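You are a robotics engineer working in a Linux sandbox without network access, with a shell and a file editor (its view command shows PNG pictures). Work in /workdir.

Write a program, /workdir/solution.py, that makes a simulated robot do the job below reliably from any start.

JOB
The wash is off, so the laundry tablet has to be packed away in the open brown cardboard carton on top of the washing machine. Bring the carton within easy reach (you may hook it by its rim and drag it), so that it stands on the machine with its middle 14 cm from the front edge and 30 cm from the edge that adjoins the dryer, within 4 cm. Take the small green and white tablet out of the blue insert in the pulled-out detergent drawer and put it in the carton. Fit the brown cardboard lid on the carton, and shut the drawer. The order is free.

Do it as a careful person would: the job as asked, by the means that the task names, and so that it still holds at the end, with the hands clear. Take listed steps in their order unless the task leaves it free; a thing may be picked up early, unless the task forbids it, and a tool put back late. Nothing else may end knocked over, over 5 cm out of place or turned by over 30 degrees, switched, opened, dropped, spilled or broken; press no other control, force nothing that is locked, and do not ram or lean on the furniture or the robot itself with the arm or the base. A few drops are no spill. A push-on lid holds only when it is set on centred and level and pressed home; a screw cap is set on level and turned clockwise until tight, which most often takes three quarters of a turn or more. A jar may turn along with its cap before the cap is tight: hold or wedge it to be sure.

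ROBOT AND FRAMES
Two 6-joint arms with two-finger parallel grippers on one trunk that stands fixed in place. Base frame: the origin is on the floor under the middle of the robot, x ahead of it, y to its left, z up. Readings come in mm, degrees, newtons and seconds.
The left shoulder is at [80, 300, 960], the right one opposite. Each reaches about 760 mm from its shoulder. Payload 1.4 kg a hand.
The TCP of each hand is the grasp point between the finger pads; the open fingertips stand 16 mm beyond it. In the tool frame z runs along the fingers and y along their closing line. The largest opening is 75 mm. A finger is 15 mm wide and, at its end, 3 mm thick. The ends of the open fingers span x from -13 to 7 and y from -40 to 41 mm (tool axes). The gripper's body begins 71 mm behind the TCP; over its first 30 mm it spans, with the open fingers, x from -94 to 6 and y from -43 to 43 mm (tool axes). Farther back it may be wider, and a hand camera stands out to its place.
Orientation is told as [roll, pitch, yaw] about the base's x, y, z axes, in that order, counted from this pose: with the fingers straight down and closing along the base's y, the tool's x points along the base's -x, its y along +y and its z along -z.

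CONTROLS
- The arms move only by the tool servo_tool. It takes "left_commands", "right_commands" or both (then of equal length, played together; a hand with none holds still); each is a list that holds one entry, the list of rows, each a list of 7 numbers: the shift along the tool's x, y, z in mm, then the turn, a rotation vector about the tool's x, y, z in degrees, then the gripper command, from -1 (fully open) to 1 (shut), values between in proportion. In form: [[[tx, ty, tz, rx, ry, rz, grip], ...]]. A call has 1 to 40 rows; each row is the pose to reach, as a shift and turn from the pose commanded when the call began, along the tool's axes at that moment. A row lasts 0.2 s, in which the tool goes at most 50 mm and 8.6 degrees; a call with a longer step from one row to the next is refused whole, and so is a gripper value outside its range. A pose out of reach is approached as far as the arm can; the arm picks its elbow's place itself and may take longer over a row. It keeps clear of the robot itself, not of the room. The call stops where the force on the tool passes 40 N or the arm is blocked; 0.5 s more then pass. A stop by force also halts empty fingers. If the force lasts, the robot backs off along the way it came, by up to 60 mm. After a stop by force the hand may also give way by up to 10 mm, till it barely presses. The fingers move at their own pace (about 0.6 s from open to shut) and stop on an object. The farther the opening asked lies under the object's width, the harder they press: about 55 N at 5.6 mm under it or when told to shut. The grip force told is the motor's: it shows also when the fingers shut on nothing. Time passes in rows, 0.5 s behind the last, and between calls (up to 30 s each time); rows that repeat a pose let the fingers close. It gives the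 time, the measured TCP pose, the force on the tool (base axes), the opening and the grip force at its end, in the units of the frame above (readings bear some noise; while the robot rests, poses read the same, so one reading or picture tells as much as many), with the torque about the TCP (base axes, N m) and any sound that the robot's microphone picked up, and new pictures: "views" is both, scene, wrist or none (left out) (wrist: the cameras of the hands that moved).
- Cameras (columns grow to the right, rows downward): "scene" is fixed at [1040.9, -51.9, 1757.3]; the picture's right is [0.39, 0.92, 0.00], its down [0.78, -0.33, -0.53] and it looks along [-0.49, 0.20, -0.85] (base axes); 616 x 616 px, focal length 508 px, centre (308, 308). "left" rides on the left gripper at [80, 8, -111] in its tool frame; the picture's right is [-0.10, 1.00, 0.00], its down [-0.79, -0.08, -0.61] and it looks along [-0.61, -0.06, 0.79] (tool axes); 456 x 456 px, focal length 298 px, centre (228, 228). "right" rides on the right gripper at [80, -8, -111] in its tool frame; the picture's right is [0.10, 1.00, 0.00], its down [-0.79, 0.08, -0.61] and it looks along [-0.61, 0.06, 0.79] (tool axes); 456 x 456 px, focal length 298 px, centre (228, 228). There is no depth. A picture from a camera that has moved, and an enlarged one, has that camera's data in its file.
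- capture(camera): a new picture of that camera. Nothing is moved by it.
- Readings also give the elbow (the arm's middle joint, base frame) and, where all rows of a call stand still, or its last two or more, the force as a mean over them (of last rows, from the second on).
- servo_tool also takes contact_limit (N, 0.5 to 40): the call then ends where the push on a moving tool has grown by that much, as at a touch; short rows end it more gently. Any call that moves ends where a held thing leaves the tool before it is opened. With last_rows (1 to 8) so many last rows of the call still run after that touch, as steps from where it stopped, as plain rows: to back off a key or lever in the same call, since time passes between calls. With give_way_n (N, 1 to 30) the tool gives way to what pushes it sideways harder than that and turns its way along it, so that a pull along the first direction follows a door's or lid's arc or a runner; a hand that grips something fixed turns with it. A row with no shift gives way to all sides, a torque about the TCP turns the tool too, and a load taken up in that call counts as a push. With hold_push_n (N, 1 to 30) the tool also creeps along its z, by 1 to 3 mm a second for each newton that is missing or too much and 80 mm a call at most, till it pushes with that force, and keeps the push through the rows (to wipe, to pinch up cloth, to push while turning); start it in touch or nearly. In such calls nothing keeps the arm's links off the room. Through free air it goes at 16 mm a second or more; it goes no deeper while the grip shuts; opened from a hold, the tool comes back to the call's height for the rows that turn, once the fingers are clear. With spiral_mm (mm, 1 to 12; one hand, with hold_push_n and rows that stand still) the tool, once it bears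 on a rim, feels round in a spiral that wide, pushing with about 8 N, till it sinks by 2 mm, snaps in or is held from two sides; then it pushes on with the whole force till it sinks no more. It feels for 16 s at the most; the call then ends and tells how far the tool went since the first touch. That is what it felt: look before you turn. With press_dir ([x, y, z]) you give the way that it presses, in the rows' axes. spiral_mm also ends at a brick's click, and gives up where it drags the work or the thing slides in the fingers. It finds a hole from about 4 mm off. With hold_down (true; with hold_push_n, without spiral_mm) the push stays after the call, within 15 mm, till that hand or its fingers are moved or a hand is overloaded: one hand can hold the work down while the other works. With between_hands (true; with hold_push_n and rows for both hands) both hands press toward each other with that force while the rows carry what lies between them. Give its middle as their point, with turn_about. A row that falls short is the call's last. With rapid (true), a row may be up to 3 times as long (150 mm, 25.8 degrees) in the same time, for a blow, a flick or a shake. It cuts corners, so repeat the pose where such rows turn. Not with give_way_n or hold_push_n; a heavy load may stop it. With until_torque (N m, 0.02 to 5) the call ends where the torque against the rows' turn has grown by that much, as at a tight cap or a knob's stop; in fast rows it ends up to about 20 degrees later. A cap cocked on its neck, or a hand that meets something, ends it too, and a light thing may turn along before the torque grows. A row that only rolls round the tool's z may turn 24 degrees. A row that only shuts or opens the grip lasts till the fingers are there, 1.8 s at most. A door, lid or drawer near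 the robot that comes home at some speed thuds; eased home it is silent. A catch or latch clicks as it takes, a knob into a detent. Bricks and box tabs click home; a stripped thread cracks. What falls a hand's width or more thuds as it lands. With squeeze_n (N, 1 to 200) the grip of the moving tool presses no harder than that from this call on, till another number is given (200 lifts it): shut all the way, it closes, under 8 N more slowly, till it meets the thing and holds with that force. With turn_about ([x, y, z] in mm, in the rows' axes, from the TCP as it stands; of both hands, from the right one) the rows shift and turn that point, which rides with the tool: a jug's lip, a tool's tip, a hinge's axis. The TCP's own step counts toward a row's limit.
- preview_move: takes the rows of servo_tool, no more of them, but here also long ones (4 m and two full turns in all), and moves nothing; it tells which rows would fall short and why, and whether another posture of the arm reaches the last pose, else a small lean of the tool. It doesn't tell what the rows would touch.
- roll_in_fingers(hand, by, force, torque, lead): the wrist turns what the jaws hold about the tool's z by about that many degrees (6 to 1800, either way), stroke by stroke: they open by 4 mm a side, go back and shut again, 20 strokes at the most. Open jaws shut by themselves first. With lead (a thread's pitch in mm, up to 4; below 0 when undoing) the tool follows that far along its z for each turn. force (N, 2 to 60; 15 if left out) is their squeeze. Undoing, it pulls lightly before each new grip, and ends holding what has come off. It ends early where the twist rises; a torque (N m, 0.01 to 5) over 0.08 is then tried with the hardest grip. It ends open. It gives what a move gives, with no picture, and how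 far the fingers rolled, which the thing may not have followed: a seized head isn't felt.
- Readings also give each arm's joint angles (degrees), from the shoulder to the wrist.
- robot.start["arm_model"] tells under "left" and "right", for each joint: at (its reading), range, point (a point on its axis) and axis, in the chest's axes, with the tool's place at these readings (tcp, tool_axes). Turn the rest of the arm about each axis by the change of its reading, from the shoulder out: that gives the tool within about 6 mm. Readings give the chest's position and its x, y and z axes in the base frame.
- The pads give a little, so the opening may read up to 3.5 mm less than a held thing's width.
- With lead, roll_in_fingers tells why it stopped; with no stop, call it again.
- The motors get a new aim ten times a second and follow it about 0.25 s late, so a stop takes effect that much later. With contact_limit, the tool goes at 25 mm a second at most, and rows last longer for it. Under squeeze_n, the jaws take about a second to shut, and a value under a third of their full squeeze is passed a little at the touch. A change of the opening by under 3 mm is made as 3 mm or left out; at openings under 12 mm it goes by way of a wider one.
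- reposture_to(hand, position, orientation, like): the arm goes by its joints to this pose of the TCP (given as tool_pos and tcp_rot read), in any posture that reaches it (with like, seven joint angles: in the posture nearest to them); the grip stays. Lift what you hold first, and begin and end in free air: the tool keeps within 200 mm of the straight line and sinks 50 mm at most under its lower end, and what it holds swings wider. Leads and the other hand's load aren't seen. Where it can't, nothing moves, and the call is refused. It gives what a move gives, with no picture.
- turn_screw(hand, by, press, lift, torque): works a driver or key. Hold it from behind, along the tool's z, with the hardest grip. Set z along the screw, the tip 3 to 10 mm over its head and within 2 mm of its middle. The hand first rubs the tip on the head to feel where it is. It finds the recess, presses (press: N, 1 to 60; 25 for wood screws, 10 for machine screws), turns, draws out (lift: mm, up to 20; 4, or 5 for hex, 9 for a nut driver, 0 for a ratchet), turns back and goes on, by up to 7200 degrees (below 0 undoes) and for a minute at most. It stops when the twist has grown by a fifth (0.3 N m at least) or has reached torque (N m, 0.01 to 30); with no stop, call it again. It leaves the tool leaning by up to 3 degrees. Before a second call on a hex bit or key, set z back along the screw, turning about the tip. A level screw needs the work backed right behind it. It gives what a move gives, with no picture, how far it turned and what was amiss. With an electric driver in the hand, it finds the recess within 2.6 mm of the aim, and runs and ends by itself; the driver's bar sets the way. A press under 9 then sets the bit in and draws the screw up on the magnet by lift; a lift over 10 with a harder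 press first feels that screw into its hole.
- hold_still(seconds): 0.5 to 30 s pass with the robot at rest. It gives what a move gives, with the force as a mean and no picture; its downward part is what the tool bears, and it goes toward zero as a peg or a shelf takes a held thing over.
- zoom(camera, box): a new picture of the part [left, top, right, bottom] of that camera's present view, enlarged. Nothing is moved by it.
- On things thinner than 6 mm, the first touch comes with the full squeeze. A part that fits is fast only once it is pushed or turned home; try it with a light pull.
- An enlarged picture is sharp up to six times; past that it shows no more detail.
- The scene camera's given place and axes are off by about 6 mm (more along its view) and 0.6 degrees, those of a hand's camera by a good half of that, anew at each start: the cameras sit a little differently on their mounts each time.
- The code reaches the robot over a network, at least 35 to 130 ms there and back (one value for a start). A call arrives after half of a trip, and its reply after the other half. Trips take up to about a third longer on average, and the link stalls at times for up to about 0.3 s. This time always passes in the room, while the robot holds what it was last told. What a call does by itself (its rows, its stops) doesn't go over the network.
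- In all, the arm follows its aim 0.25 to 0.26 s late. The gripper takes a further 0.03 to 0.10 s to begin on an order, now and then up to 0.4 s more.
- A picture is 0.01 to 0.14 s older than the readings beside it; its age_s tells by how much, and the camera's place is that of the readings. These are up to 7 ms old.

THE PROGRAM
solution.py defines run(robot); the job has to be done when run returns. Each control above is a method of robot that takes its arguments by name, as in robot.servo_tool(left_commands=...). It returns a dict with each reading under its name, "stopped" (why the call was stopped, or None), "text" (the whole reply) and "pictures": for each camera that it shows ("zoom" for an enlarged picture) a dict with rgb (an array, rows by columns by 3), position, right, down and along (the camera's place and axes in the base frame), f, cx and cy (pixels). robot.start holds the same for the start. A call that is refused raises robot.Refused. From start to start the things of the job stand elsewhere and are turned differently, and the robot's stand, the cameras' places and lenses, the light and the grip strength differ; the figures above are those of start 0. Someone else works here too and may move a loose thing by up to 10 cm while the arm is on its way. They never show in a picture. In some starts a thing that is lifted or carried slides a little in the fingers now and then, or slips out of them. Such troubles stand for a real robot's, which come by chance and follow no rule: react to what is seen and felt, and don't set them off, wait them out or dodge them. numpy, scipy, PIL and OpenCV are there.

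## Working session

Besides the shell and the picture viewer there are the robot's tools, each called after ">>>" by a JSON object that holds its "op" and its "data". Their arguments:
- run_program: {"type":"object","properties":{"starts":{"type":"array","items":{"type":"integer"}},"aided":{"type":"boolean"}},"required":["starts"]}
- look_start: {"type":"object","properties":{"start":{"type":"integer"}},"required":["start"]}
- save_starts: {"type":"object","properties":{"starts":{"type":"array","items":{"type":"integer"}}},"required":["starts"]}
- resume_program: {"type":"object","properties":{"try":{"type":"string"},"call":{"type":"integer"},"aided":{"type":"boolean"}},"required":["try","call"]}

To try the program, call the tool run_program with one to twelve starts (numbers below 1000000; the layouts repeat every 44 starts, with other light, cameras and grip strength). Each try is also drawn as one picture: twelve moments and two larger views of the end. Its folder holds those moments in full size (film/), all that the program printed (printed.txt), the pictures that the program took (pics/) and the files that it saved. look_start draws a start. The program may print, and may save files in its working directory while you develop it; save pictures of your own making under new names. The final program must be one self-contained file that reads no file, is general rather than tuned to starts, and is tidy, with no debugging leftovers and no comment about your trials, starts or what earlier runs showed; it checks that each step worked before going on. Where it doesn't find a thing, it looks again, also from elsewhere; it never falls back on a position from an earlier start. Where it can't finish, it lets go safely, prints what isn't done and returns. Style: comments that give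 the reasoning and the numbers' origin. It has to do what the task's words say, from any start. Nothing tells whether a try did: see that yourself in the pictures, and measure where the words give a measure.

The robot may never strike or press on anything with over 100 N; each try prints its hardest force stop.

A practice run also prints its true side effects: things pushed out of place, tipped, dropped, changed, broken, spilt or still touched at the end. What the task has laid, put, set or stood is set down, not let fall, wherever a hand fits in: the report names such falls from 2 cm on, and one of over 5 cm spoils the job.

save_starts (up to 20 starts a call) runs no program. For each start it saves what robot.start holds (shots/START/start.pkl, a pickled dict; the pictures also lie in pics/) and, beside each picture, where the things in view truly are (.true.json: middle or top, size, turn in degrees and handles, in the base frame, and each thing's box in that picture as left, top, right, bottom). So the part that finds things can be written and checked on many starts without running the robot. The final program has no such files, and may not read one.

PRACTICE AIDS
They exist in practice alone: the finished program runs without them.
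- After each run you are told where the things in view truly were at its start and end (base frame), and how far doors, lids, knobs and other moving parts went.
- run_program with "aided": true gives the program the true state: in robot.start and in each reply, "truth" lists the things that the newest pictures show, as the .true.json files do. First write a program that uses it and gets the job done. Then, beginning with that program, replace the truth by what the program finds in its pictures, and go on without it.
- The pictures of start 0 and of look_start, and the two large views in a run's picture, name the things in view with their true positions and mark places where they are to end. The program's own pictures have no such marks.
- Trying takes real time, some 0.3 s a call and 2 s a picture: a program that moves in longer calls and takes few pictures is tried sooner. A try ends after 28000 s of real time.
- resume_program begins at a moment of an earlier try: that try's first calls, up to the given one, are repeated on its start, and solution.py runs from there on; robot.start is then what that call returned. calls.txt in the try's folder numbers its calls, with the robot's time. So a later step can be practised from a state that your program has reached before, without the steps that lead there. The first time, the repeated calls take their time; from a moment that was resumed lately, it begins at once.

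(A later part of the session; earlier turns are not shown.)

```bash
cd /workdir; cat runs/043_start244/notes.txt | cut -c1-240; ls runs/043_start244; sed -n 1,293p src/50_scene.py
```

```text
[12] C(260,387,-32) L(-51,396,-90) carton[4.5, 19.4, 0.0, -0.3] lid[0.0, 19.1, 0.5, 0.1] tablet[1.1, 20.0, 0.0, 0.0] -> drag_carton left c3 dip33 to (165,239,-32) 0s
fix carton 0.7 [ -7. -16.  10.]
[35] C(165,239,-32) L(-51,396,-90) carton[4.3, 17.8, 0.0, 0.2] lid[0.2, 19.2, 0.5, 0.2] tablet[1.1, 20.0, 0.0, 0.0] -> pack_tablet left c10 dip76 0s
fix insert 0.84 [  1. -30.   4.]
tablet off [-2.1 -1.  -0. ] True
Setback: something holds the hand back
[48] C(165,239,-32) L(-51,396,-90) carton[4.3, 17.8, 0.0, 0.2] lid[0.1, 19.2, 0.5, 0.2] tablet[1.0, 20.3, 0.0, 0.0] -> pack_tablet left c16 dip72 0s
fix insert 0.37 [ 9. -2.  2.]
Setback: the tablet isn't where it was
[57] C(165,239,-32) L(-51,396,-90) carton[4.3, 17.8, 0.0, 0.2] lid[0.1, 19.2, 0.5, 0.2] tablet[1.1, 20.3, -0.0, 0.0] -> pack_tablet left c16 dip88 0s
fix insert 0.37 [  3. -20.   6.]
Setback: the tablet isn't where it was
[68] C(165,239,-32) L(-51,396,-90) carton[4.4, 17.8, 0.0, 0.2] lid[0.1, 19.2, 0.5, 0.2] tablet[1.0, 20.3, 0.0, 0.0] -> pack_tablet left c18 dip76 0s
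fix insert 0.48 [  3. -19. -20.]
Setback: the tablet isn't where it was
[77] C(165,239,-32) L(-51,396,-90) carton[4.3, 17.8, 0.0, 0.2] lid[0.1, 19.2, 0.5, 0.2] tablet[1.0, 20.3, 0.0, 0.0] -> pack_tablet left c18 dip76 0s
fix insert 0.47 [ 8. -7.  4.]
Setback: the tablet isn't where it was
[86] C(165,239,-32) L(-51,396,-90) carton[4.4, 17.8, 0.0, 0.2] lid[0.1, 19.2, 0.5, 0.2] tablet[1.0, 20.3, -0.0, 0.0] -> pack_tablet left c18 dip76 0s
fix insert 0.6 [ -2. -19. -17.]
tablet off [ 1.5 -5.8  0. ] True
Setback: something holds the hand back
[105] C(165,239,-32) L(-51,396,-90) carton[4.3, 17.8, 0.0, 0.2] lid[-0.2, 19.2, 0.5, 0.2] tablet[1.5, 20.2, -0.0, 0.0] -> pack_tablet left c19 dip72 0s
fix insert 0.93 [  6. -44.   8.]
tablet off [-8.2 10.6  0. ] True
fix carton 0.96 [ -2. -12.   9.]
[132] C(167,244,-34) L(-51,396,-90) carton[3.7, 18.3, 0.0, 0.4] lid[-0.3, 19.2, 0.5, 0.2] -> shut_drawer right c4 dip10 0s
fix drawer 0.71 [-2.  3.  9.]
drawer 12.1 [-11.3 -29.9  15.2]
[161] C(166,244,-34) L(-51,396,-90) carton[3.6, 18.4, 0.0, 0.4] lid[-0.3, 19.2, 0.5, 0.2] -> slide_lid left c1 dip78 to (-67,400,-90) 2s
fix lid 0.98 [  2. -15.   1.]
[181] C(166,244,-34) L(-66,401,-90) carton[3.6, 18.4, 0.0, 0.4] lid[-1.0, 18.9, 0.5, 0.1] -> drag_carton left c2 dip45 to (165,239,86) 2s
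fix carton 1.0 [ 4. -9.  0.]
[205] C(165,240,87) L(-66,401,-90) carton[3.3, 18.3, 0.0, 0.9] lid[-0.8, 19.0, 0.5, 0.1] -> put_lid_on right c18 dip12 2s
fix lid 0.98 [-17.  -7.  24.]
dbg finger [1.2 9.5 0. ] 0.96 [ 0.9  1.3  0.4 -0.3 -0.6 -0. ]
dbg finger [-4.6  0.8 -0. ] 0.96 [ 0.6 -0.1 -0.5  0.5 -1.9  0.3]
held change [-8.3  3.   5.4  1.3  0.6  0.2]
dbg rise 0.0
[251] C(185,241,-90) L(182,213,-89) carton[2.4, 18.2, 0.0, 0.4] lid[-1.3, 18.6, 0.3, -0.2] -> nudge_lid right c1 dip4 0s
fix lid 1.0 [-12.   0.  24.]
[267] C(185,247,90) L(181,249,-90) carton[1.3, 19.3, 0.0, -0.1] lid[-1.9, 19.2, 2.7, 0.3] -> press_lid left c5 dip52 0s
fix lid 1.0 [ 4. -0.  7.]
[284] C(185,247,90) L(180,249,-90) carton[1.5, 18.5, 0.0, -0.0] lid[-2.7, 19.3, 2.7, 0.3] -> None  0s
Done.
calls.txt
film
film.png
log.pkl
notes.txt
pics
printed.txt
solution.py
states.pkl
trace.txt
# ---------------------------------------------------------------- what stands where

FLAT_SPREAD = (8, 8, 1.5, 0.3, 0.3, 4)      # how far off a thing on the machine's top may be
SLID_SPREAD = (12, 12, 1.5, 0.3, 0.3, 7)    # one that has just been slid
INSERT_SPREAD = (8, 8, 0.3, 0.1, 0.1, 4)    # the insert, which lies loose in the drawer
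FREE_SPREAD = (9, 9, 9, 4, 4, 4)            # one on the carton
HELD_SPREAD = (8, 8, 8, 6, 6, 4)            # one in the hand, about its grasp
ARM_SPREAD = (8, 8, 8, 2.5, 2.5, 2.5)       # and the hand itself, from where it is read
WAYS = np.stack(combinations((0, -1, 1), (0, -1, 1), (0,)), -1)     # a box's middle, sides and corners
SURE = 0.75                                 # share of the edges in sight that a true fit has


def levelled(pose, size):
    return standing(*pose[:2, 3], TOP + size[2] / 2, yaw_of(pose))


def displacement(a, b):
    """How far a box's corner has gone at the most between two poses."""
    return norm(placed(a, corners(LID)) - placed(b, corners(LID))).max()


class Scene:
    """Finds the things and keeps their poses in the base frame."""

    def __init__(self, link, arms):
        self.link, self.arms = link, arms
        self.camera_error, self.mounts = np.zeros(6), {}
        self.picture = self.overview = self.white = None
        self.machine = self.carton = self.lid = self.soap = self.insert = self.tablet = None
        self.drawer_out, self.packed = DRAWER_TRAVEL, False
        self.left_places = []               # where a thing last seemed to be gone from

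    # -- pictures

    def view(self, picture):
        view = View(picture, self.camera_error, self.white)
        for arm in self.arms.values():
            view.hide_balls(*arm.balls())
        return view

    def wide_view(self):
        self.picture = self.link.call("capture", camera="scene")["pictures"]["scene"]
        self.overview = self.view(self.picture)
        return self.overview

    def close_view(self, point, radius):
        """An enlarged picture of what lies within a radius of a point."""
        whole = self.overview
        size = whole.cover.shape[0]
        side = int(np.clip(2 * radius * whole.focal / whole.depth(point), size / 6, size))
        left, top = (int(np.clip(c - side / 2, 0, size - side)) for c in whole.pixels(point))
        reply = self.link.call("zoom", camera="scene", box=[left, top, left + side, top + side])
        return self.view(reply["pictures"]["zoom"])

    def hand_view(self, arm):
        """The first picture, taken with the fingers open and empty, tells how the camera sits."""
        view = View(self.link.call("capture", camera=arm.hand)["pictures"][arm.hand])
        if arm.hand not in self.mounts:
            self.mounts[arm.hand] = find_mount(view, arm.pose, arm.opening)
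        view.camera = arm.pose @ self.mounts[arm.hand]
        balls = hand_balls(arm.opening)
        view.hide_balls(placed(arm.pose, balls[:, :3]), balls[:, 3] - 3)
        return view

    def hidden(self, centres, radii, points):
        """The share of the points that balls (..., n, 3) hide from the scene camera."""
        rays = points - self.overview.eye
        lengths = norm(rays)
        centres = centres - self.overview.eye
        along = centres @ np.swapaxes(rays / lengths[..., None], -1, -2)
        covers = (norm(centres)[..., None] ** 2 - along ** 2 < (radii[:, None] + 6) ** 2)
        return (covers & (along < lengths[..., None, :])).any(-2).mean(-1)

    # -- finding

    def find_box(self, view, size, beside=(), hiding=()):
        """A box that stands on the machine beside others, and maybe behind some; or None."""
        others = [*beside, *hiding]
        fits = []
        for strict in (1.0, 0.6, 0.35):
            fits += [fit_box(view, pose, size, FLAT_SPREAD, others)
                     for pose in search_box(view, self.machine, size, others, strict)]
            fits = [(pose, support, share) for pose, support, share in fits
                    if share > 0.3 and all(footprint_gap(pose, size, *box) > -12 for box in beside)]
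            pose, support, _ = max(fits, key=lambda fit: fit[1] * fit[2] ** 0.3, default=(None, 0, 0))
            if support >= SURE:
                return pose
        # A third of the first box's outline may be lost against the other one, tan on tan.
        return pose if support >= SURE - 0.17 and not others else None

    def locate(self):
        """Finds the machine and trues the camera; tells whether that worked."""
        self.camera_error = np.zeros(6)
        view = self.wide_view()
        machine = find_machine(view)
        if machine is None:
            return False
        self.machine = machine
        x, y = combinations(np.linspace(LEFT + 20, RIGHT - 20, 30), np.linspace(FRONT + 40, BACK - 20, 30))
        spots = view.pixels(placed(machine, np.stack([x, y, 0 * x + TOP], -1)))
        colours = np.stack([sample(np.float32(self.picture["rgb"][..., i]), spots) for i in range(3)], -1)
        self.white = np.median(colours[sample(view.bright, spots) > 0.8], 0)
        view, boxes = self.view(self.picture), []
        for size in (CARTON, LID):
            pose = self.find_box(view, size, boxes)
            if pose is not None:
                spot = view.on_level(view.pixels(pose[:3, 3]), TOP + size[2] / 2)
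                boxes.append((standing(*spot, yaw_of(pose)), size))
        self.camera_error, self.machine = calibrate(view, machine, boxes)
        self.overview = self.view(self.picture)
        self.insert = self.machine @ shift(z=INSERT_RIM - INSERT[2] / 2)
        return True

    def sight_boxes(self):
        """Carton and lid, anywhere on the machine's top; None for one that isn't found."""
        carton = self.find_box(self.overview, CARTON)
        return carton, self.find_box(self.overview, LID, [] if carton is None else [(carton, CARTON)])

    def sight_soap(self):
        """Notes the soap, to keep clear of it; out of sight, it stays where it was seen."""
        for patch in blobs(cv2.GaussianBlur(self.overview.lime, (0, 0), 1.5) > 0.09):
            spots = self.overview.on_level(patch, TOP + 0.7 * SOAP[2])
            (x, y), (length, width), yaw = cv2.minAreaRect(np.float32(spots[:, :2]))
            if 1200 < length * width < 12000 and self.inset(np.array([x, y, TOP])) > -100:
                self.soap = standing(x, y, TOP + SOAP[2] / 2, yaw), np.array([length, width, SOAP[2]])
                break

    def survey(self):
        """Finds the things in the whole picture and measures them in enlarged ones."""
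        self.wide_view()
        self.sight_soap()
        # What held before is tried first, since a shut carton may pass for an open one.
        attempts = (self.find_covered, self.find_apart) if self.covered else (self.find_apart, self.find_covered)
        if not any(attempt() for attempt in attempts):
            raise Unseen("the carton and the lid aren't both to be seen")

    def find_apart(self):
        """Measures carton and lid where each stands on the machine; tells whether they do."""
        rough_carton, rough_lid = self.sight_boxes()
        if rough_carton is None or rough_lid is None:
            return False
        carton = self.measure(rough_carton, CARTON, FLAT_SPREAD, [(rough_lid, LID)])
        lid = self.measure(rough_lid, LID, FLAT_SPREAD, [(rough_carton, CARTON)])
        if lid is None:                     # it may have tipped over an edge
            lid = self.measure(rough_lid, LID, FREE_SPREAD, [(rough_carton, CARTON)])
        if carton is None or lid is None:
            return False
        self.carton, self.lid = levelled(carton, CARTON), levelled(lid, LID)
        return True

    def find_covered(self):
        guesses = search_box(self.overview, self.machine, CARTON, strict=0.6)[:2]
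        return self.measure_covered(guesses + ([] if self.carton is None else [self.carton]))

    def measure_covered(self, guesses):
        """Measures a lid on the carton, seated or askew, and the carton by what shows below it."""
        if not guesses:
            return False
        view = self.close_view(guesses[0][:3, 3] + [0, 0, 20], 195)
        lid = self.fit_on_top(view, guesses)
        if lid is None:
            return False
        guesses = [*guesses, *levelled(lid, CARTON) @ moved(22 * WAYS)]
        carton, support, _ = max((fit_box(view, guess, CARTON, FLAT_SPREAD, [(lid, LID)]) for guess in guesses),
                                 key=lambda fit: fit[1])
        if support >= SURE - 0.15:
            self.carton, self.lid = levelled(carton, CARTON), lid
        return support >= SURE - 0.15

    def fit_on_top(self, view, cartons):
        """The lid's pose, tried from all the ways it may lie on a carton that stands about there."""
        starts = [*askew(SKIRT * WAYS, 17 * WAYS), *askew(SKIRT * WAYS[1:], 40 * WAYS[1:]), shift(z=SKIRT) @ SEAT]
        fits = [fit_box(view, carton @ start, LID, FREE_SPREAD, behind=[(carton, CARTON)])
                for carton in cartons for start in starts]
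        x, y = combinations(*(np.linspace(-0.42, 0.42, 12) * side for side in LID[:2]))
        for lid, support, _ in sorted(fits, key=lambda fit: -fit[1]):
            # An open carton has nearly the outline of a shut one, but a dark inside.
            spots = placed(lid, np.stack([x, y, 0 * x + LID[2] / 2], -1))
            face = sample(view.bright, view.pixels(spots[view.shows(spots)]))
            if support >= SURE and len(face) and np.percentile(face, 10) > 0.6 * np.percentile(face, 90):
                return lid
        return None

    @property
    def covered(self):
        return self.lid is not None and self.lid[2, 3] > RIM - 2 * LID[2]

    def low_sides(self):
        """The carton's sides toward which the lid slopes; a skirt on the rim makes 7 degrees or more."""
        normal = (inverse(self.carton) @ self.lid)[:3, 2]
        return [np.sign(normal[i]) * np.eye(3)[i] for i in (0, 1) if abs(normal[i]) > np.sin(np.radians(3.3))]

    @property
    def seated(self):
        return self.covered and not self.low_sides() and self.lid[2, 3] < (self.carton @ SEAT)[2, 3] + SKIRT / 2

    def measure(self, guess, size, spread, others=(), behind=()):
        """A box's pose from an enlarged picture: None if it isn't there, the guess if it is hidden."""
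        pose, support, share = fit_box(self.close_view(guess[:3, 3], 165), guess, size, spread, others, behind)
        if share < 0.15:
            return guess
        return pose if support >= SURE - 0.05 else None

    def measure_held(self, tool, held, **around):
        """The lid in a hand that holds it about so; its skirt's foot and top edge are easily mixed up."""
        guess = tool @ held
        pose, support = fit_box_loosely(self.close_view(guess[:3, 3], 165), guess, LID, HELD_SPREAD,
                                        inverse(held)[:3, 3], np.outer((0, -12, 12), (0, 0, 1)), **around)
        if support < SURE - 0.05:
            raise Setback("the lid isn't to be seen in the hand")
        return pose

    def shape(self, thing):
        """A thing as a box to be fitted: its pose, its size, its outline's look, and what may lie behind."""
        if thing == "tablet":               # its green half, less the round edges, is bluer than its ground
            return self.tablet @ shift(z=TABLET[2] / 4), TABLET * [1, 1, 0.5] - 1.2, BLUE_EDGE, []
        return {"carton": (self.carton, CARTON, TAN_EDGE, [(self.lid, LID)]),
                "lid": (self.lid, LID, TAN_EDGE, [(self.carton, CARTON)]),
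                "insert": (self.insert, INSERT, BLUE_EDGE, []),
                "drawer": (*self.drawer_blocks(self.drawer_out)[0], BRIGHT_EDGE, [])}[thing]

    def hand_error(self, arm, view, thing, point):
        """How far beside a point on a thing the hand has to aim to meet it; also trues the view.

        The hand's camera shares the error of the arm's readings, up to 20 mm at the fingertips, so
        it sees the thing where the readings have to go.  An unsure fit gives no correction.
        """
        pose, size, look, behind = self.shape(thing)
        pivot = placed(inverse(pose) @ arm.pose, [[0, 0, -HAND_LENGTH / 2]])[0]
        steps = 11 * np.array([(0, 0), (1, 0), (-1, 0), (0, 1), (0, -1)]) @ view.camera[:3, :2].T
        # The lid has a dark seam just under its top edge, so only its outline is trusted.
        seen, support = fit_box_loosely(view, pose, size, ARM_SPREAD, pivot, steps,
                                        look=look, behind=behind, creases=thing != "lid")
        error = seen @ inverse(pose) if support > 0.5 else np.eye(4)
        print("fix", thing, round(support, 2), (placed(seen @ inverse(pose), [point])[0] - point).round())
        view.camera = inverse(error) @ view.camera
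        return placed(error, [point])[0] - point

    def grasp_error(self, grasp):
        """How far beside its place on the lid the upper finger has shut, seen as grey on the tan top.

        The hand's camera sees the lid nearly edge on, so it tells heights well but distances badly.
        Where no grey shows, the finger is at least as far off as the edge.  A poor match gives nothing.
        """
        lid = self.measure(self.lid, LID, FREE_SPREAD, [(self.carton, CARTON)])
        if lid is None:
            return np.zeros(3)
        finger = placed(lid @ grasp, (FINGER_CORNERS + [0, LID[2] / 2, 0]) * [1, grasp[2, 1], 1])
        tip = finger[0]
        view = self.close_view(tip, 100)
        view.cover[:] = np.inf
        near = view.outline(moved(tip), [70, 70, 0]) & view.outline(lid @ shift(z=LID[2] / 2), (LID - 8) * [1, 1, 0])
        grey = np.float32(-view.cardboard(1.0) * (near & ~view.outline(self.carton, CARTON)))
        reach = int(24 * view.focal / view.depth(tip))
        match = cv2.matchTemplate(np.pad(grey, reach), np.float32(view.silhouette(finger)), cv2.TM_CCORR).ravel()
        steps = np.stack(combinations(*2 * [np.arange(-reach, reach + 1)])[::-1], -1)
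        best = np.argmax(match - 0.15 * norm(steps) ** 2)
        error = view.on_level(view.pixels(tip) + steps[best], tip[2]) - tip
        print("dbg finger", error.round(1), round(match[best] / ((grey > 0).sum() + 1), 2), step_between(self.lid, lid).round(1))
        return error * (match[best] > 0.6 * (grey > 0).sum() - 30)

    def stands_still(self, thing):
        """Someone else works here, so carton and lid are looked at again just before they are touched."""
        if thing not in ("carton", "lid"):
            return True
        pose, size, _, near = self.shape(thing)
        if any(displacement(pose, place) < 12 for place in self.left_places):
            return True                     # found there again, so that alarm was false
        now = self.measure(pose, size, FLAT_SPREAD, *(((), near) if self.covered else (near, ())))
        if now is not None and displacement(now, pose) < 12:
            return True
        self.left_places = [pose, pose @ turn("z", 180)]
        return False

    def find_carton(self, lid=None):
        """Finds the carton anew while a hand is at work, maybe with the lid in it."""
        lid = [(self.lid if lid is None else lid, LID)]
        found = self.find_box(self.wide_view(), CARTON, hiding=lid)
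        found = None if found is None else self.measure(found, CARTON, FLAT_SPREAD, lid)
        if found is None:
            raise Unseen("the carton isn't to be seen any more")
        self.carton = levelled(found, CARTON)

    def follow_lid(self, step):
        """Measures the lid after a finger has slid by that step on it; tells whether it was found."""
        if self.covered:
            return self.measure_covered([moved(share * step) @ self.carton for share in (0.7, 1, 0.3)])
        self.lid = moved(0.95 * step) @ self.lid
        now = self.measure(self.lid, LID, SLID_SPREAD, [(self.carton, CARTON)])
        if now is not None:
            self.lid = levelled(now, LID)
        return now is not None
```

```bash
cd /workdir; sed -n 35,112p runs/043_start244/calls.txt | cut -c1-150 | grep -n -i "capture\|zoom" ; ls runs/043_start244/pics | head -80; cat dev/mont.py; cat dev/st.py
```

```text
1:35 47.5 s zoom
5:39 56.1 s capture
11:45 68.3 s capture
12:46 68.7 s zoom
13:47 69.0 s zoom
14:48 69.1 s zoom
18:52 78.0 s capture
20:54 84.9 s capture
21:55 85.4 s zoom
22:56 85.5 s zoom
23:57 85.6 s zoom
29:63 95.3 s capture
31:65 102.1 s capture
32:66 102.5 s zoom
33:67 102.6 s zoom
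34:68 102.8 s zoom
38:72 111.0 s capture
40:74 117.7 s capture
41:75 118.2 s zoom
42:76 118.3 s zoom
43:77 118.5 s zoom
47:81 127.4 s capture
49:83 134.4 s capture
50:84 134.8 s zoom
51:85 134.9 s zoom
52:86 135.1 s zoom
56:90 144.5 s capture
68:102 163.3 s capture
69:103 163.7 s zoom
70:104 163.8 s zoom
71:105 163.9 s zoom
77:111 174.1 s capture
000_left.json
000_left.png
000_right.json
000_right.png
000_scene.json
000_scene.png
001_left.json
001_left.png
003_right.json
003_right.png
005_scene.json
005_scene.png
009_scene.json
009_scene.png
010_scene.json
010_scene.png
011_zoom.json
011_zoom.png
012_zoom.json
012_zoom.png
013_zoom.json
013_zoom.png
017_zoom.json
017_zoom.png
019_left.json
019_left.png
030_zoom.json
030_zoom.png
033_zoom.json
033_zoom.png
038_scene.json
038_scene.png
039_zoom.json
039_zoom.png
040_zoom.json
040_zoom.png
041_zoom.json
041_zoom.png
046_left.json
046_left.png
054_scene.json
054_scene.png
055_zoom.json
055_zoom.png
056_zoom.json
056_zoom.png
057_zoom.json
057_zoom.png
062_left.json
062_left.png
065_scene.json
065_scene.png
066_zoom.json
066_zoom.png
067_zoom.json
067_zoom.png
068_zoom.json
068_zoom.png
075_left.json
075_left.png
078_scene.json
078_scene.png
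079_zoom.json
079_zoom.png
080_zoom.json
080_zoom.png
081_zoom.json
081_zoom.png
086_left.json
086_left.png
089_scene.json
089_scene.png
090_zoom.json
090_zoom.png
091_zoom.json
091_zoom.png
092_zoom.json
092_zoom.png
097_left.json
097_left.png
"mont.py RUN call call ... [-n cols]"
import sys,cv2,numpy as np,pickle
a=sys.argv[1:]; n=3
if '-n' in a: i=a.index('-n'); n=int(a[i+1]); a=a[:i]
ims=[]; s=min(1380//n,560)
for x in a:
    if '_' in x: L=pickle.load(open(f'/workdir/runs/{x}/log.pkl','rb')); name=x; continue
    p=list(L[int(x)-1][2]['pictures'].values())[0]
    im=cv2.resize(np.ascontiguousarray(p['rgb'][...,::-1]),(s,s),interpolation=cv2.INTER_AREA); cv2.putText(im,name[9:]+':'+x,(4,16),0,.55,(0,255,255),2); ims.append(im)
while len(ims)%n: ims.append(0*ims[0])
cv2.imwrite('/workdir/dev/m.png',np.vstack([np.hstack(ims[i:i+n]) for i in range(0,len(ims),n)]))
"a Job rebuilt from a run's state at a step boundary"
from rl import *
def job_at(name,call):
    R=Run(name); rd=next(r for n,_,r in R.log[:call][::-1] if 'left_tool_pos' in r)
    class Rob:
        class Refused(Exception): pass
    r=Rob(); r.start=dict(rd); r.start['pictures']=viz.load(0)[0]['pictures']
    job=Job(r); key=(round(rd['time_s'],1),*rd['left_tool_pos'],*rd['right_tool_pos'])
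    S=pickle.load(open(R.d+'/states.pkl','rb')); k=min(S,key=lambda k:np.abs(np.subtract(k,key)).sum())
    a,b,c=pickle.loads(S[k]); job.scene.__dict__.update(a); job.__dict__.update(b)
    for h in c: job.arms[h].aim,job.arms[h].gap=c[h]
    w=[x for x in R.calls('wide_view') if x<=call][-1]; job.scene.overview=job.scene.view(R.pic(w))
    return job,R
def tool(r,h):
    a,b,c=r[h+'_tcp_rot']; return moved(r[h+'_tool_pos'])@turn('z',c)@turn('y',b)@turn('x',a)@DOWN
```

```bash
cd /workdir/dev; python3 mont.py 043_start244 39 52 63 72 81 90 111 35 -n 4; cat t43.py; sed -n 1,260p ../src/30_vision.py
```

```text
from st import *
import sol
for name,c0 in (('041_start225',67),('041_start222',36)):
    j,R=job_at(name,c0); sc=j.scene
    k=[x for x in R.calls('approach_tablet.hand_view') if x>c0][0]
    j.link.readings=R.log[k-2][2]; j.link.robot.capture=lambda camera: R.log[k-1][2]
    arm=j.arms['right']; v=sc.hand_view(arm); e=sc.tablet[:3,3]
    sc.hand_error(arm,v,'insert',e)
    old=sol.fit_tablet
    def f(*a): r=old(*a); print('  fit',a[2],(r[0][:3,3]-e).round(),round(r[1],2)); return r
    sol.fit_tablet=f; sc.sight_tablet(v,0.1); sol.fit_tablet=old; print(name,k)
# ---------------------------------------------------------------- pictures

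# What an edge looks like, as weights on the step from outside to inside in tan, in blue and in
# brightness, and on a step of either sign in brightness and in tan.  A weight is the inverse of
# a clear step's slope, in shares of white per pixel.
TAN_EDGE = (35, -8, 0, 0, 0)
BLUE_EDGE = (0, 25, 0, 0, 0)
BRIGHT_EDGE = (0, 0, 25, 0, 0)
ANY_EDGE = (0, 0, 0, 25, 20)


class View:
    """A picture with its camera, and its colours as measures that vanish on white and grey."""

    def __init__(self, picture, camera_error=np.zeros(6), white=None):
        told = np.eye(4)
        told[:3] = np.transpose([picture[key] for key in ("right", "down", "along", "position")])
        self.camera = nudged(told, camera_error)
        self.focal, self.centre = picture["f"], np.array([picture["cx"], picture["cy"]]) - 0.5
        rgb = picture["rgb"].astype(np.float32)
        if white is None:                   # the brightest quarter is mostly the white machines
            total = rgb.sum(2)
            white = np.median(rgb[total >= np.percentile(total, 75)], 0)
        self.white = white
        red, green, blue = np.moveaxis(rgb / np.float32(white), -1, 0)
        self.bright = (red + green + blue) / 3
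        self.tan = (green - blue) - 0.4 * (red - green)     # the red term drops the wooden floor
        self.blue = blue - red
        self.green = np.minimum(green - red, 2.5 * (green - blue) + 0.6 * (green - red))
        self.lime = (green - blue) - 2.5 * (red - green)
        self.cover = np.full(red.shape, 1e6, np.float32)    # depth of whatever hides the things

    def cardboard(self, strict):
        """From +1 where a pixel is tan to -1 where it isn't; 0 where the arms hide it.

        Cardboard has 0.1 to 0.2 of tan for its brightness, the floor and wall under 0.06.
        Brightly lit sides are washed out, but stay warmer than the machine's top; with strict
        under 1 paler ones count too.
        """
        tan, blue, bright = (cv2.GaussianBlur(image, (0, 0), 1.0) for image in (self.tan, self.blue, self.bright))
        vote = np.maximum((tan / (bright + 0.15) - 0.075) / 0.03,
                          np.minimum((-blue / strict - 0.085) / 0.03, (bright - 0.82) / 0.05))
        return np.clip(vote, -1, 1) * (self.cover > 1e5)

    @property
    def eye(self):
        return self.camera[:3, 3]

    def depth(self, points):
        return (points - self.eye) @ self.camera[:3, 2]

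    def pixels(self, points, camera=None):
        camera = self.camera if camera is None else camera
        seen = (points - camera[:3, 3]) @ camera[:3, :3]
        return self.centre + self.focal * seen[..., :2] / np.maximum(seen[..., 2:], 1)

    def on_level(self, pixels, height):
        rays = np.insert((pixels - self.centre) / self.focal, 2, 1, -1) @ self.camera[:3, :3].T
        return self.eye + rays * (height - self.eye[2]) / rays[..., 2:]

    def hide_balls(self, centres, radii):
        depths, pixels = self.depth(centres), self.pixels(centres)
        for i in np.argsort(-depths):
            if depths[i] > 50:              # 6 mm more for the error of the arm's readings
                disc = np.zeros(self.cover.shape, np.uint8)
                cv2.circle(disc, pixels[i].astype(int), int((radii[i] + 6) * self.focal / depths[i]), 1, -1)
                self.cover[(disc > 0) & (self.cover > depths[i])] = depths[i]

    def silhouette(self, points):
        """A mask of the pixels that a convex body with these corners covers."""
        hull = cv2.convexHull(np.round(self.pixels(points)).astype(np.int32))
        return cv2.fillConvexPoly(np.zeros(self.cover.shape, np.uint8), hull, 1) > 0

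    def outline(self, pose, size):
        return self.silhouette(placed(pose, corners(size)))

    def shows(self, points):
        return sample(self.cover, self.pixels(points), cv2.INTER_NEAREST) > self.depth(points)


def sample(image, pixels, how=cv2.INTER_LINEAR):
    """The image at (..., 2) pixels; NaN outside."""
    spots = np.float32(pixels).reshape(-1, 2)
    rows = np.resize(spots, (len(spots) // 512 + 1, 512, 2))
    values = cv2.remap(image, rows, None, how, borderMode=cv2.BORDER_CONSTANT, borderValue=np.nan)
    return values.ravel()[:len(spots)].reshape(pixels.shape[:-1])


def blobs(mask):
    """The pixels of each patch of a mask, the largest first."""
    count, labels, stats, _ = cv2.connectedComponentsWithStats(np.uint8(mask))
    order = 1 + np.argsort(-stats[1:count, cv2.CC_STAT_AREA])
    return [np.argwhere(labels == label)[:, ::-1].astype(float) for label in order[:5]]


def pieces(start, end, length=30.0):
    """An edge cut into short pieces (n, 2, 3), leaving out its very ends."""
    start, end = np.array(start, float), np.array(end, float)
    count = max(1, round(norm(end - start) / length))
    points = start + (end - start) * np.linspace(0.06, 0.94, count + 1)[:, None]
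    return np.stack([points[:-1], points[1:]], 1)


def box_edges(size, length):
    """The pieces of a box's edges, with the normals of the faces to their left and right."""
    ends, faces, unit = [], [], np.eye(3)
    for axis, a, b in itertools.product(range(3), (-1, 1), (-1, 1)):
        first, second = a * unit[(axis + 1) % 3], b * unit[(axis + 2) % 3]
        middle, half = (first + second) * size / 2, np.cross(second, first) * size / 2
        cut = pieces(middle - half, middle + half, length)
        ends.append(cut)
        faces += [(first, second)] * len(cut)
    return np.concatenate(ends), np.array(faces)


def box_sight(eye, poses, size):
    """A box's edge pieces in the base frame, and for each: +1 or -1 on the outline (the side on
    which the box lies in the picture), else 0; and whether it is a crease between two seen faces."""
    ends, faces = box_edges(size, np.clip(norm(poses[..., :3, 3] - eye).mean() / 15, 12, 30))
    sight = placed(inverse(poses), [eye]) - ends[:, 0]
    seen = np.einsum("...ni,nki->...nk", sight, faces) > 0
    world = placed(poses, ends.reshape(-1, 3)).reshape(poses.shape[:-2] + ends.shape)
    return world, seen[..., 0] * 1 - seen[..., 1] * 1, seen.all(-1)


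def edge_normals(ends):
    along = ends[..., 1, :] - ends[..., 0, :]
    return np.stack([-along[..., 1], along[..., 0]], -1) / (norm(along)[..., None] + 1e-9)


def edge_strength(view, ends, looks, offsets):
    """For each piece (pixel ends), how well the picture shows its kind of edge at each offset."""
    along = ends[:, :1] + (ends[:, 1:] - ends[:, :1]) * np.linspace(0, 1, 9)[:, None]
    spots = along[:, :, None] + edge_normals(ends)[:, None, None] * offsets[:, None]
    tan, blue, bright = (np.nan_to_num(2 * gaussian_filter1d(sample(image, spots).mean(1), 1.8, order=1))
                         for image in (view.tan, view.blue, view.bright))
    steps = np.stack([tan, blue, bright, np.abs(bright), np.abs(tan)], -1)
    return np.maximum(np.einsum("nok,nk->no", steps, looks), 0)


def fit_edges(view, project, looks, spread):
    """Finds the parameters that lay a model's edge pieces on the picture's edges.

    project gives the pieces' pixel ends for some parameters, and spread is how far from zero
    each parameter may well be.  Random draws find the right valley and ever narrower weighted
    least squares its bottom.  Gives the parameters and how well each piece is borne out (0 to 1).
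    """
    spread = np.asarray(spread, float)
    unit, best = np.eye(len(spread)), np.zeros(len(spread))
    draws = np.random.default_rng(0).normal(size=(3000, len(spread))) * np.linspace(0, 1.3, 3000)[:, None]
    for coarse in (True, False, False):
        ends = project(best * spread)
        normals = edge_normals(ends)
        slopes = np.stack([100 * ((project((best + 0.01 * e) * spread) - ends).mean(1) * normals).sum(1)
                           for e in unit], 1)
        reach = np.clip(2.5 * norm(slopes).max(), 5, 70) if coarse else 5
        offsets = np.arange(-reach - 3, reach + 3, 0.5)
        strength = edge_strength(view, ends, looks, offsets)
        before, after = np.roll(strength, 1, 1), np.roll(strength, -1, 1)
        peak = (strength >= before) & (strength > after) & (strength > 0.25) & (np.abs(offsets) < reach + 1)
        place = offsets + peak * 0.25 * (before - after) / np.minimum(before + after - 2 * strength, -1e-9)
        worth = peak * strength / (0.6 + strength)
        keep = np.argsort(-worth, 1)[:, :6]
        place, worth = np.take_along_axis(place, keep, 1), np.take_along_axis(worth, keep, 1)

        def pull(steps, width):
            miss = place - (steps @ slopes.T)[..., None]
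            return worth * np.exp(-0.5 * (miss / width) ** 2)

        def merit(steps, width):
            return pull(steps, width).max(-1).sum(-1) - 0.5 * ((best + steps) ** 2).sum(-1)

        widest = max(reach / 8, 1.5)
        steps = draws[np.argsort(-merit(draws, widest))[:25]] if coarse else 0 * draws[:1]
        for width in np.geomspace(widest, 0.9, 12 if coarse else 4):
            weights = pull(steps, width)
            total = weights.sum(-1)
            aim = (weights * place).sum(-1) / (total + 1e-9)
            trust = total / (total + 0.2) / (0.6 * width) ** 2
            steps = np.linalg.solve(np.einsum("sn,ni,nj->sij", trust, slopes, slopes) + unit,
                                    ((trust * aim) @ slopes - best)[..., None])[..., 0]
        step = steps[np.argmax(merit(steps, 1.2))]
        support = pull(step, 1.5).max(-1)
        best = best + step
    return best * spread, np.minimum(support / 0.45, 1)


def fit_box(view, guess, size, spread, others=(), behind=(), seen=None, pivot=(0, 0, 0), look=TAN_EDGE, creases=True):
    """Fits a box.  Others may hide it; what is behind it only spoils the contrast.

    The spread counts about a pivot in the box's frame, and the edges in sight are those of the
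    pose seen.  Gives the pose, the share of these that bear it out, and the share in sight.
    """
    seen = guess if seen is None else seen
    ends, side, crease = box_sight(view.eye, seen, size)
    middles = view.pixels(ends.mean(1))

    def over(boxes):
        mask = np.zeros(view.cover.shape, np.float32)
        for box in boxes:
            mask[view.outline(*box)] = 1
        return sample(cv2.dilate(mask, np.ones((7, 7))), middles) > 0

    local, faint = placed(inverse(seen), ends), over(behind)
    level, foot = np.abs(local[:, 1, 2] - local[:, 0, 2]) < 1, local[:, 0, 2] < 1 - size[2] / 2
    local[crease, :, :2] *= 1 - 2 * BEVEL / size[:2]
    looks = np.where(((side == 0) | faint)[:, None], ANY_EDGE, np.outer(side, look))
    wanted = ((side != 0) | (crease & level & creases)) & ~(faint & level & foot)
    used = wanted & view.shows(ends).all(1) & ~over(others)
    if used.sum() < 6:
        return guess, 0.0, 0.0
    frame, local = guess @ moved(pivot), local[used] - pivot
    step, support = fit_edges(view, lambda x: view.pixels(placed(nudged(frame, x), local)), looks[used], spread)
    return nudged(frame, step) @ inverse(moved(pivot)), support.mean(), used.sum() / wanted.sum()


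def fit_box_loosely(view, guess, size, spread, pivot, steps, **options):
    """Fits a box that may be so far off that it shows other edges than its guess would.

    The fit starts from several steps aside and is run again with the edges that then show.  Of
    fits that are borne out alike, the nearest is taken.  Gives the pose and its support.
    """
    fits = []
    for start in moved(steps) @ guess:
        seen = fit_box(view, start, size, spread, pivot=pivot, **options)[0]
        pose, support, _ = fit_box(view, start, size, spread, seen=seen, pivot=pivot, **options)
        off = step_between(guess @ moved(pivot), pose @ moved(pivot))
        fits.append((support - norm(off[:3]) / 250 - norm(off[3:]) / 200, pose, support))
    return max(fits, key=lambda fit: fit[0])[1:]


def search_box(view, machine, size, others=(), strict=1.0):
    """The likeliest poses of an upright tan box anywhere on the machine's top, the best first."""
    vote = view.cardboard(strict)
    for box in others:
        vote[view.outline(*box)] = 0
    x, y = combinations(np.arange(LEFT - 10, RIGHT + 60, 10.0), np.arange(FRONT, BACK + 20, 10.0))
    spots = placed(machine, np.stack([x, y, 0 * x + TOP + size[2] / 2], -1))
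    spots = spots[sample(vote, view.pixels(spots)) >= 0]
    if not len(spots):
        return []
    index, yaw = combinations(np.arange(len(spots)), np.arange(0, 180, 7.5))
    poses = standing(*spots[index].T, yaw)
    body = np.stack(combinations(*[np.linspace(-0.42, 0.42, n) for n in (5, 4, 2)]), -1) * size
    score = np.nan_to_num(sample(vote, view.pixels(placed(poses, body)))).mean(-1)
    keep = np.argsort(-score)[:2500]
    poses, score = poses[keep], score[keep]
    ends, side, _ = box_sight(view.eye, poses, size)
    ends = view.pixels(ends)
    inward = edge_normals(ends) * side[..., None] * 7 * view.focal / view.depth(poses[0, :3, 3])
    inside, outside = (np.nan_to_num(sample(vote, ends.mean(-2) + sign * inward)) for sign in (1, -1))
    score = score + ((inside - outside) * (side != 0)).sum(-1) / (side != 0).sum(-1)
    found = []
    for pose in poses[np.argsort(-score)[:200]]:
        if all(norm(pose[:3, 3] - other[:3, 3]) > 25 or abs(wrapped(yaw_of(pose) - yaw_of(other), 180)) > 20
               for other in found):
            found.append(pose)
    return found[:4]
```

View /workdir/dev/m.png

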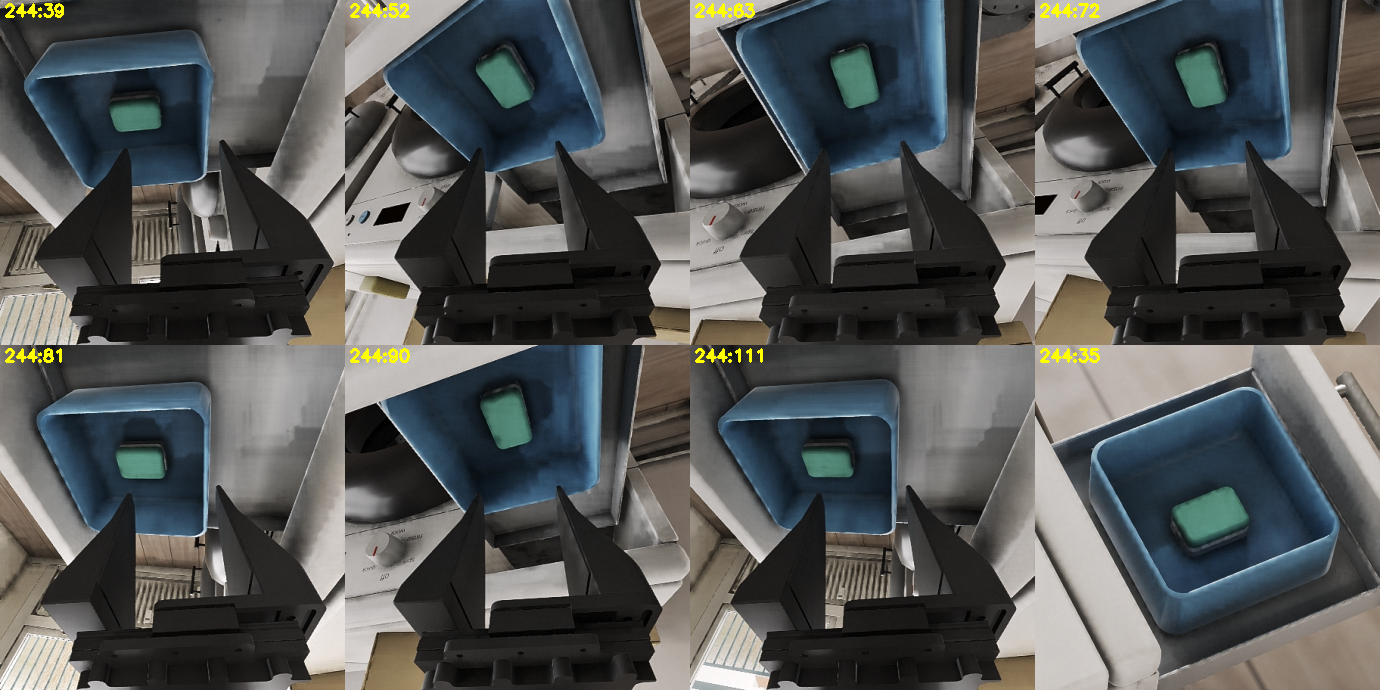

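```bash
cd /workdir/dev; sed -n 336,445p ../src/50_scene.py; python3 t46.py '0[34][0-9]_*' | tail -50; cat ed.py; cat wrap.py
```

```text
    # -- places

    def local(self, points):
        return placed(inverse(self.machine), np.reshape(points, (-1, 3))).reshape(np.shape(points))

    def inset(self, points):
        """How far points lie within the machine's flat top, seen from above."""
        x, y = np.moveaxis(self.local(points)[..., :2], -1, 0)
        return np.min([x - LEFT, RIGHT - x, y - SHOULDER, BACK - y], 0)

    def on_top(self, point):
        return self.inset(point) > 0

    def on_lid(self, point):
        return self.lid is not None and distance_to([(self.lid, LID)], point[None])[0] < 3

    def in_drawer(self, point):
        x, y, _ = self.local(point)
        return abs(x) < PANEL_HALF and PANEL_FACE < y < FRONT

    def footing(self, poses, size, load=(0.0, 0.0)):
        """How far an upright box may be out of place before a load on it tips it off the top.

        The load must lie within the part of the outline that the top bears.  That part shrinks at
        a stroke when a side slips over an edge, so it is tried on smaller tops too.
        """
        run = np.linspace(-0.5, 0.5, 25)
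        ring = np.array([p for t in run for p in ((t, -0.5, 0), (t, 0.5, 0), (-0.5, t, 0), (0.5, t, 0))]) * size
        ways = np.radians(np.arange(0, 360, 7.5))
        reach = np.float32((ring[:, :2] - load) @ np.array([np.cos(ways), np.sin(ways)]))
        inset = self.inset(placed(poses, ring))[..., None]
        return np.min([less + np.maximum(np.where(inset > less, reach, -100).max(-2).min(-1), 0)
                       for less in (0, 8, 16, 24)], 0)

    def way(self, start, end, size, other):
        """Poses that take a box over the top past another and the small things, straight or in a bow."""
        loose = self.tablet is not None and not self.packed and self.tablet[2, 3] < TOP + TABLET[2]
        tablet = (self.tablet, TABLET) if loose and self.on_top(self.tablet[:3, 3]) else None
        run = np.linspace(0, 1, 11)
        step = end[:3, 3] - start[:3, 3]
        aside = np.cross([0, 0, 1], step) / max(norm(step), 1)
        yaws = yaw_of(start) + run * wrapped(yaw_of(end) - yaw_of(start))
        for bow in (0, 35, -35, 70, -70, 120, -120):
            spots = start[:3, 3] + np.outer(run, step) + np.outer(4 * bow * run * (1 - run), aside)
            poses = standing(*spots.T, yaws)
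            margins = [WALL - 10 - self.local(placed(poses, corners(size)))[..., 1].max(-1)]
            margins += [footprint_gap(poses, size, *box) - spare
                        for box, spare in ((other, 10), (self.soap, 18), (tablet, 35)) if box is not None]
            if all((margin >= min(0, margin[0] - 2)).all() for margin in margins):
                footing = self.footing(poses, size)
                if footing.min() >= min(30, footing[0] - 2, footing[-1] - 2):
                    return poses
        return None

    def off_goal(self, poses):
        return norm(self.local(poses[..., :3, 3])[..., :2] - GOAL)

    @property
    def stage(self):
        """Where the open carton is to stand.  Fitting the lid pushes it on by about 14 mm, and a
        shut carton is far easier pushed than pulled, so this is short of the goal."""
        goal = placed(self.machine, [[*GOAL, TOP]])[0]
        toward = min((arm_base(hand) - goal for hand in HANDS), key=norm) * [1, 1, 0]
        return goal + 14 * toward / norm(toward)

    def off_stage(self, poses):
        return norm(poses[..., :2, 3] - self.stage[:2])

    def beyond_goal(self, poses):
        """How far a thing would have to be pulled toward the robot."""
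        goal = placed(self.machine, [[*GOAL, TOP]])[0]
        return (poses[..., :3, 3] - goal) @ (goal - self.stage) / norm(goal - self.stage)

    @property
    def body(self):
        return block((LEFT, FRONT, 0), (RIGHT, BACK, TOP), self.machine)

    def drawer_blocks(self, out):
        """The drawer's panel first, then its handle, tray and insert."""
        frame = self.machine @ shift(y=DRAWER_TRAVEL - out)
        parts = [block((-PANEL_HALF, PANEL_FACE, 740), (PANEL_HALF, PANEL_FACE + 13, PANEL_TOP), frame),
                 block((-43, PANEL_FACE - 32, 768), (43, PANEL_FACE, 782), frame)]
        if out > 10:
            parts += [block((-80, PANEL_FACE, 720), (80, FRONT, INSERT_FLOOR - 2), frame),
                      *hollow(frame @ inverse(self.machine) @ self.insert, INSERT, 3)[:4]]
        return parts

    def blocks(self, arm, carton=True, lid=True, drawer=True):
        """All that an arm has to keep clear of."""
        other = next(a for a in self.arms.values() if a is not arm)
        base, shoulder = arm_base(arm.hand), arm_base(other.hand)
        found = [self.body,
                 block((RIGHT, FRONT - 25, 0), (RIGHT + 620, BACK, TOP), self.machine),     # dryer
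                 block((100, FRONT - 30, 0), (RIGHT, FRONT, 803), self.machine),            # dial, keys, door
                 # With the fingertips truly in place, the wrist may still be 20 mm from where it is read.
                 block((-2000, WALL - 20, 0), (2000, WALL + 500, 2500), self.machine),
                 block(BEAM[0] - 12, BEAM[1] + 12),         # the robot itself keeps this far from it
                 block((-75, -30, 850), (-15, 30, 2000)),
                 block(base - [35, 35, 100], base + [35, 35, 20]),
                 block(shoulder - [60, 60, 100], shoulder + [80, 60, 110]),
                 *other.hull()]
        if self.soap is not None:
            found.append(self.soap)
        if drawer:
            found += self.drawer_blocks(self.drawer_out)
        if carton and self.carton is not None:
            found += hollow(self.carton, CARTON, CARD)
        if lid and self.lid is not None:
            found.append((self.lid, LID))
        return found
110
d23 r-5 slip 1.00 fw -1.0 43:269r | d25 r-94 slip 0.04 fw -0.6 43:234r | d25 r90 slip 0.03 fw -0.4 43:269r | d25 r90 slip 0.02 fw -0.9 43:279r | d25 r-4 slip 1.00 fw -1.0 43:269r | d25 r-90 slip 0.05 fw -0.9 43:235r | d25 r90 slip 0.08 fw -0.4 34:93r | d25 r90 slip 0.04 fw -0.4 41:225r | d26 r-90 slip 0.04 fw -0.9 42:235r | d27 r-90 slip 0.04 fw 1.0 42:235r | d27 r-90 slip 0.05 fw 1.0 43:235r | d27 r-90 slip 0.04 fw 1.0 43:279r | d30 r90 slip 0.49 fw -0.5 36:137r | d32 r-0 slip 1.00 fw -0.0 43:278r | d33 r91 slip 0.29 fw -0.4 36:137r | d33 r-0 slip 1.00 fw -0.0 43:278r | d33 r91 slip 0.13 fw -0.6 34:93r | d33 r-90 slip 0.21 fw -0.4 43:234r | d34 r91 slip 0.15 fw -0.6 41:225r | d34 r-1 slip 1.00 fw 0.0 43:278r | d35 r-1 slip 1.00 fw 0.0 43:234r | d35 r-0 slip 1.00 fw 0.0 42:234r | d38 r91 slip 0.63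 fw -0.6 36:137r | 
20 15 1.0 13
25 10 0.05 2
30 18 1.0 14
35 3 1.0 3
40 0  0
45 1 0.05 0
50 0  0
55 5 0.05 0
60 2 0.05 0
65 0  0
70 24 0.04 0
75 32 0.04 0
def sub(f,a,b,n=1):
    f='/workdir/'+f; s=open(f).read(); assert s.count(a)>=1,(f,a); open(f,'w').write(s.replace(a,b,n))
def between(f,a,b,new):
    f='/workdir/'+f; s=open(f).read(); i=s.index(a); j=s.index(b,i) if b else len(s); open(f,'w').write(s[:i]+new+s[j:])
H,A,V,M,S,P,J=('src/'+n+'.py' for n in '10_head 20_arm 30_vision 40_motion 50_scene 60_plan 70_job'.split())
"development wrapper: logs the calls, the steps and the truth; restores the state on a resume"
import sys,pickle,glob,os,time,traceback
import numpy as np
import sol
from sol import *
np.set_printoptions(linewidth=220,suppress=True)
NAMES={'keepsake box':'carton','keepsake box lid':'lid','laundry tablet':'tablet','washing machine detergent drawer':'drawer','detergent insert':'insert','laundry soap bar':'soap'}
class Proxy:
    def __init__(s,robot): s.r=robot; s.start=robot.start; s.Refused=robot.Refused; s.log=[]; s.T={}; s.n=0; s.job=None; s.note(robot.start); s.trace=open('trace.txt','w')
    def note(s,r):
        ch=[]
        for t in r.get('truth',[]) or []:
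            k=NAMES.get(t['name'])
            if k:
                v=(t.get('centre'),t.get('yaw'),t.get('tilt'))
                if k not in s.T or v!=(s.T[k].get('centre'),s.T[k].get('yaw'),s.T[k].get('tilt')): ch.append(f"{k} {v}")
                s.T[k]=t
        return ch
    def __getattr__(s,name):
        def f(**k):
            r=getattr(s.r,name)(**k); s.n+=1; s.log.append((name,k,r)); ch=s.note(r)
            who=[x.name for x in traceback.extract_stack() if x.filename.endswith('sol.py')][2:-1]
            line=f"{s.n} {'.'.join(who)} "
            for h in HANDS:
                if h+'_commands' in k:
                    extra=[l for l in r['text'].split('\n') if not l.startswith(('left_','right_','chest','time_s')) and 'joints allow' not in l]
                    line+=f"{h[0]} x{len(k[h+'_commands'][0])} t{r['time_s']} {r[h+'_tool_pos']} {r[h+'_tcp_rot']} F{r[h+'_wrist_force']} gap {r[h+'_finger_gap']} {r[h+'_grip_force']} {r['stopped'] or ''} {extra or ''}"
            print(line,*ch,file=s.trace,flush=True)
            return r
        return f
def err(p,t,period=180):
    if p is None or t is None: return None
    return np.append(p[:3,3]-t['centre'],wrapped(yaw_of(p)-t['yaw'],period)).round(1).tolist()
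def where(sc,p): return None if p is None else f"({sc.local(p[:3,3])[0]:.0f},{sc.local(p[:3,3])[1]:.0f},{wrapped(yaw_of(p)-yaw_of(sc.machine),180):.0f})"
SC=('mounts','camera_error','white','machine','carton','lid','soap','insert','tablet','drawer_out','packed')
def run(robot,verbose=True,prepare=None):
    P=Proxy(robot); job=Job(P); sc=job.scene; states={}
    ns=job.next_step; steps=[]; notes=open('notes.txt','w')
    def note(*a):
        print(*a,file=notes,flush=True); print('#',*a,file=P.trace,flush=True)
        if str(a[0]).startswith(('Setback','Done','Not')): steps.append('<'+' '.join(map(str,a)).replace('Setback: ','')[:90]+'>')
    sol.print=note
    def key(r): return (round(r['time_s'],1),*r['left_tool_pos'],*r['right_tool_pos'])
    def next_step():
        states[key(job.link.readings)]=pickle.dumps(({k:getattr(sc,k) for k in SC},{k:v for k,v in job.__dict__.items() if k not in('link','arms','scene','planner','next_step','get_bearings')},{h:(a.aim,a.gap) for h,a in job.arms.items()}))
        pickle.dump(states,open('states.pkl','wb'))
        t=time.process_time(); st=ns()
        e=' '.join(f"{k}{err(getattr(sc,k),P.T.get(k))}" for k in ('carton','lid','tablet') if k in P.T and not(k=='tablet' and sc.packed))
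        d=''
        if st and len(st)>1 and isinstance(st[1],Plan) and st[1].arm:
            d=f"{st[1].arm.hand} c{st[1].cost:.0f} dip{np.degrees(np.arcsin(-st[1].poses[1][2,2])):.0f}"
            if len(st)>2 and isinstance(st[2],np.ndarray) and st[2].ndim==3: d+=' to '+where(sc,st[2][-1])
        steps.append(f"{st[0].__name__.split('_')[0] if st else 'end'}{P.n}")
        note(f"[{P.n}] C{where(sc,sc.carton)} L{where(sc,sc.lid)} {e} -> {st and st[0].__name__} {d} {time.process_time()-t:.0f}s")
        return st
    job.next_step=next_step
    if robot.start['time_s']>1 and not getattr(prepare,'own',0):
        best=(1e9,None)
        for f in sorted(glob.glob('/workdir/runs/*/states.pkl')):
            for k,v in pickle.load(open(f,'rb')).items():
                d=np.abs(np.subtract(k,key(robot.start))).sum()
                if d<=best[0]: best=(d,v,f)
        print('state',round(best[0],1),best[2],key(robot.start))
        a,b,c=pickle.loads(best[1]); sc.__dict__.update(a); job.__dict__.update(b)
        for h in c: job.arms[h].aim,job.arms[h].gap=c[h]
    if prepare: prepare(job)
    try: job.work()
    finally:
        print(*steps)
        for n,k,r in P.log:
            for p in r.get('pictures',{}).values(): p['rgb']=np.asarray(p['rgb'],np.uint8)
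        pickle.dump(P.log,open('log.pkl','wb'))
```

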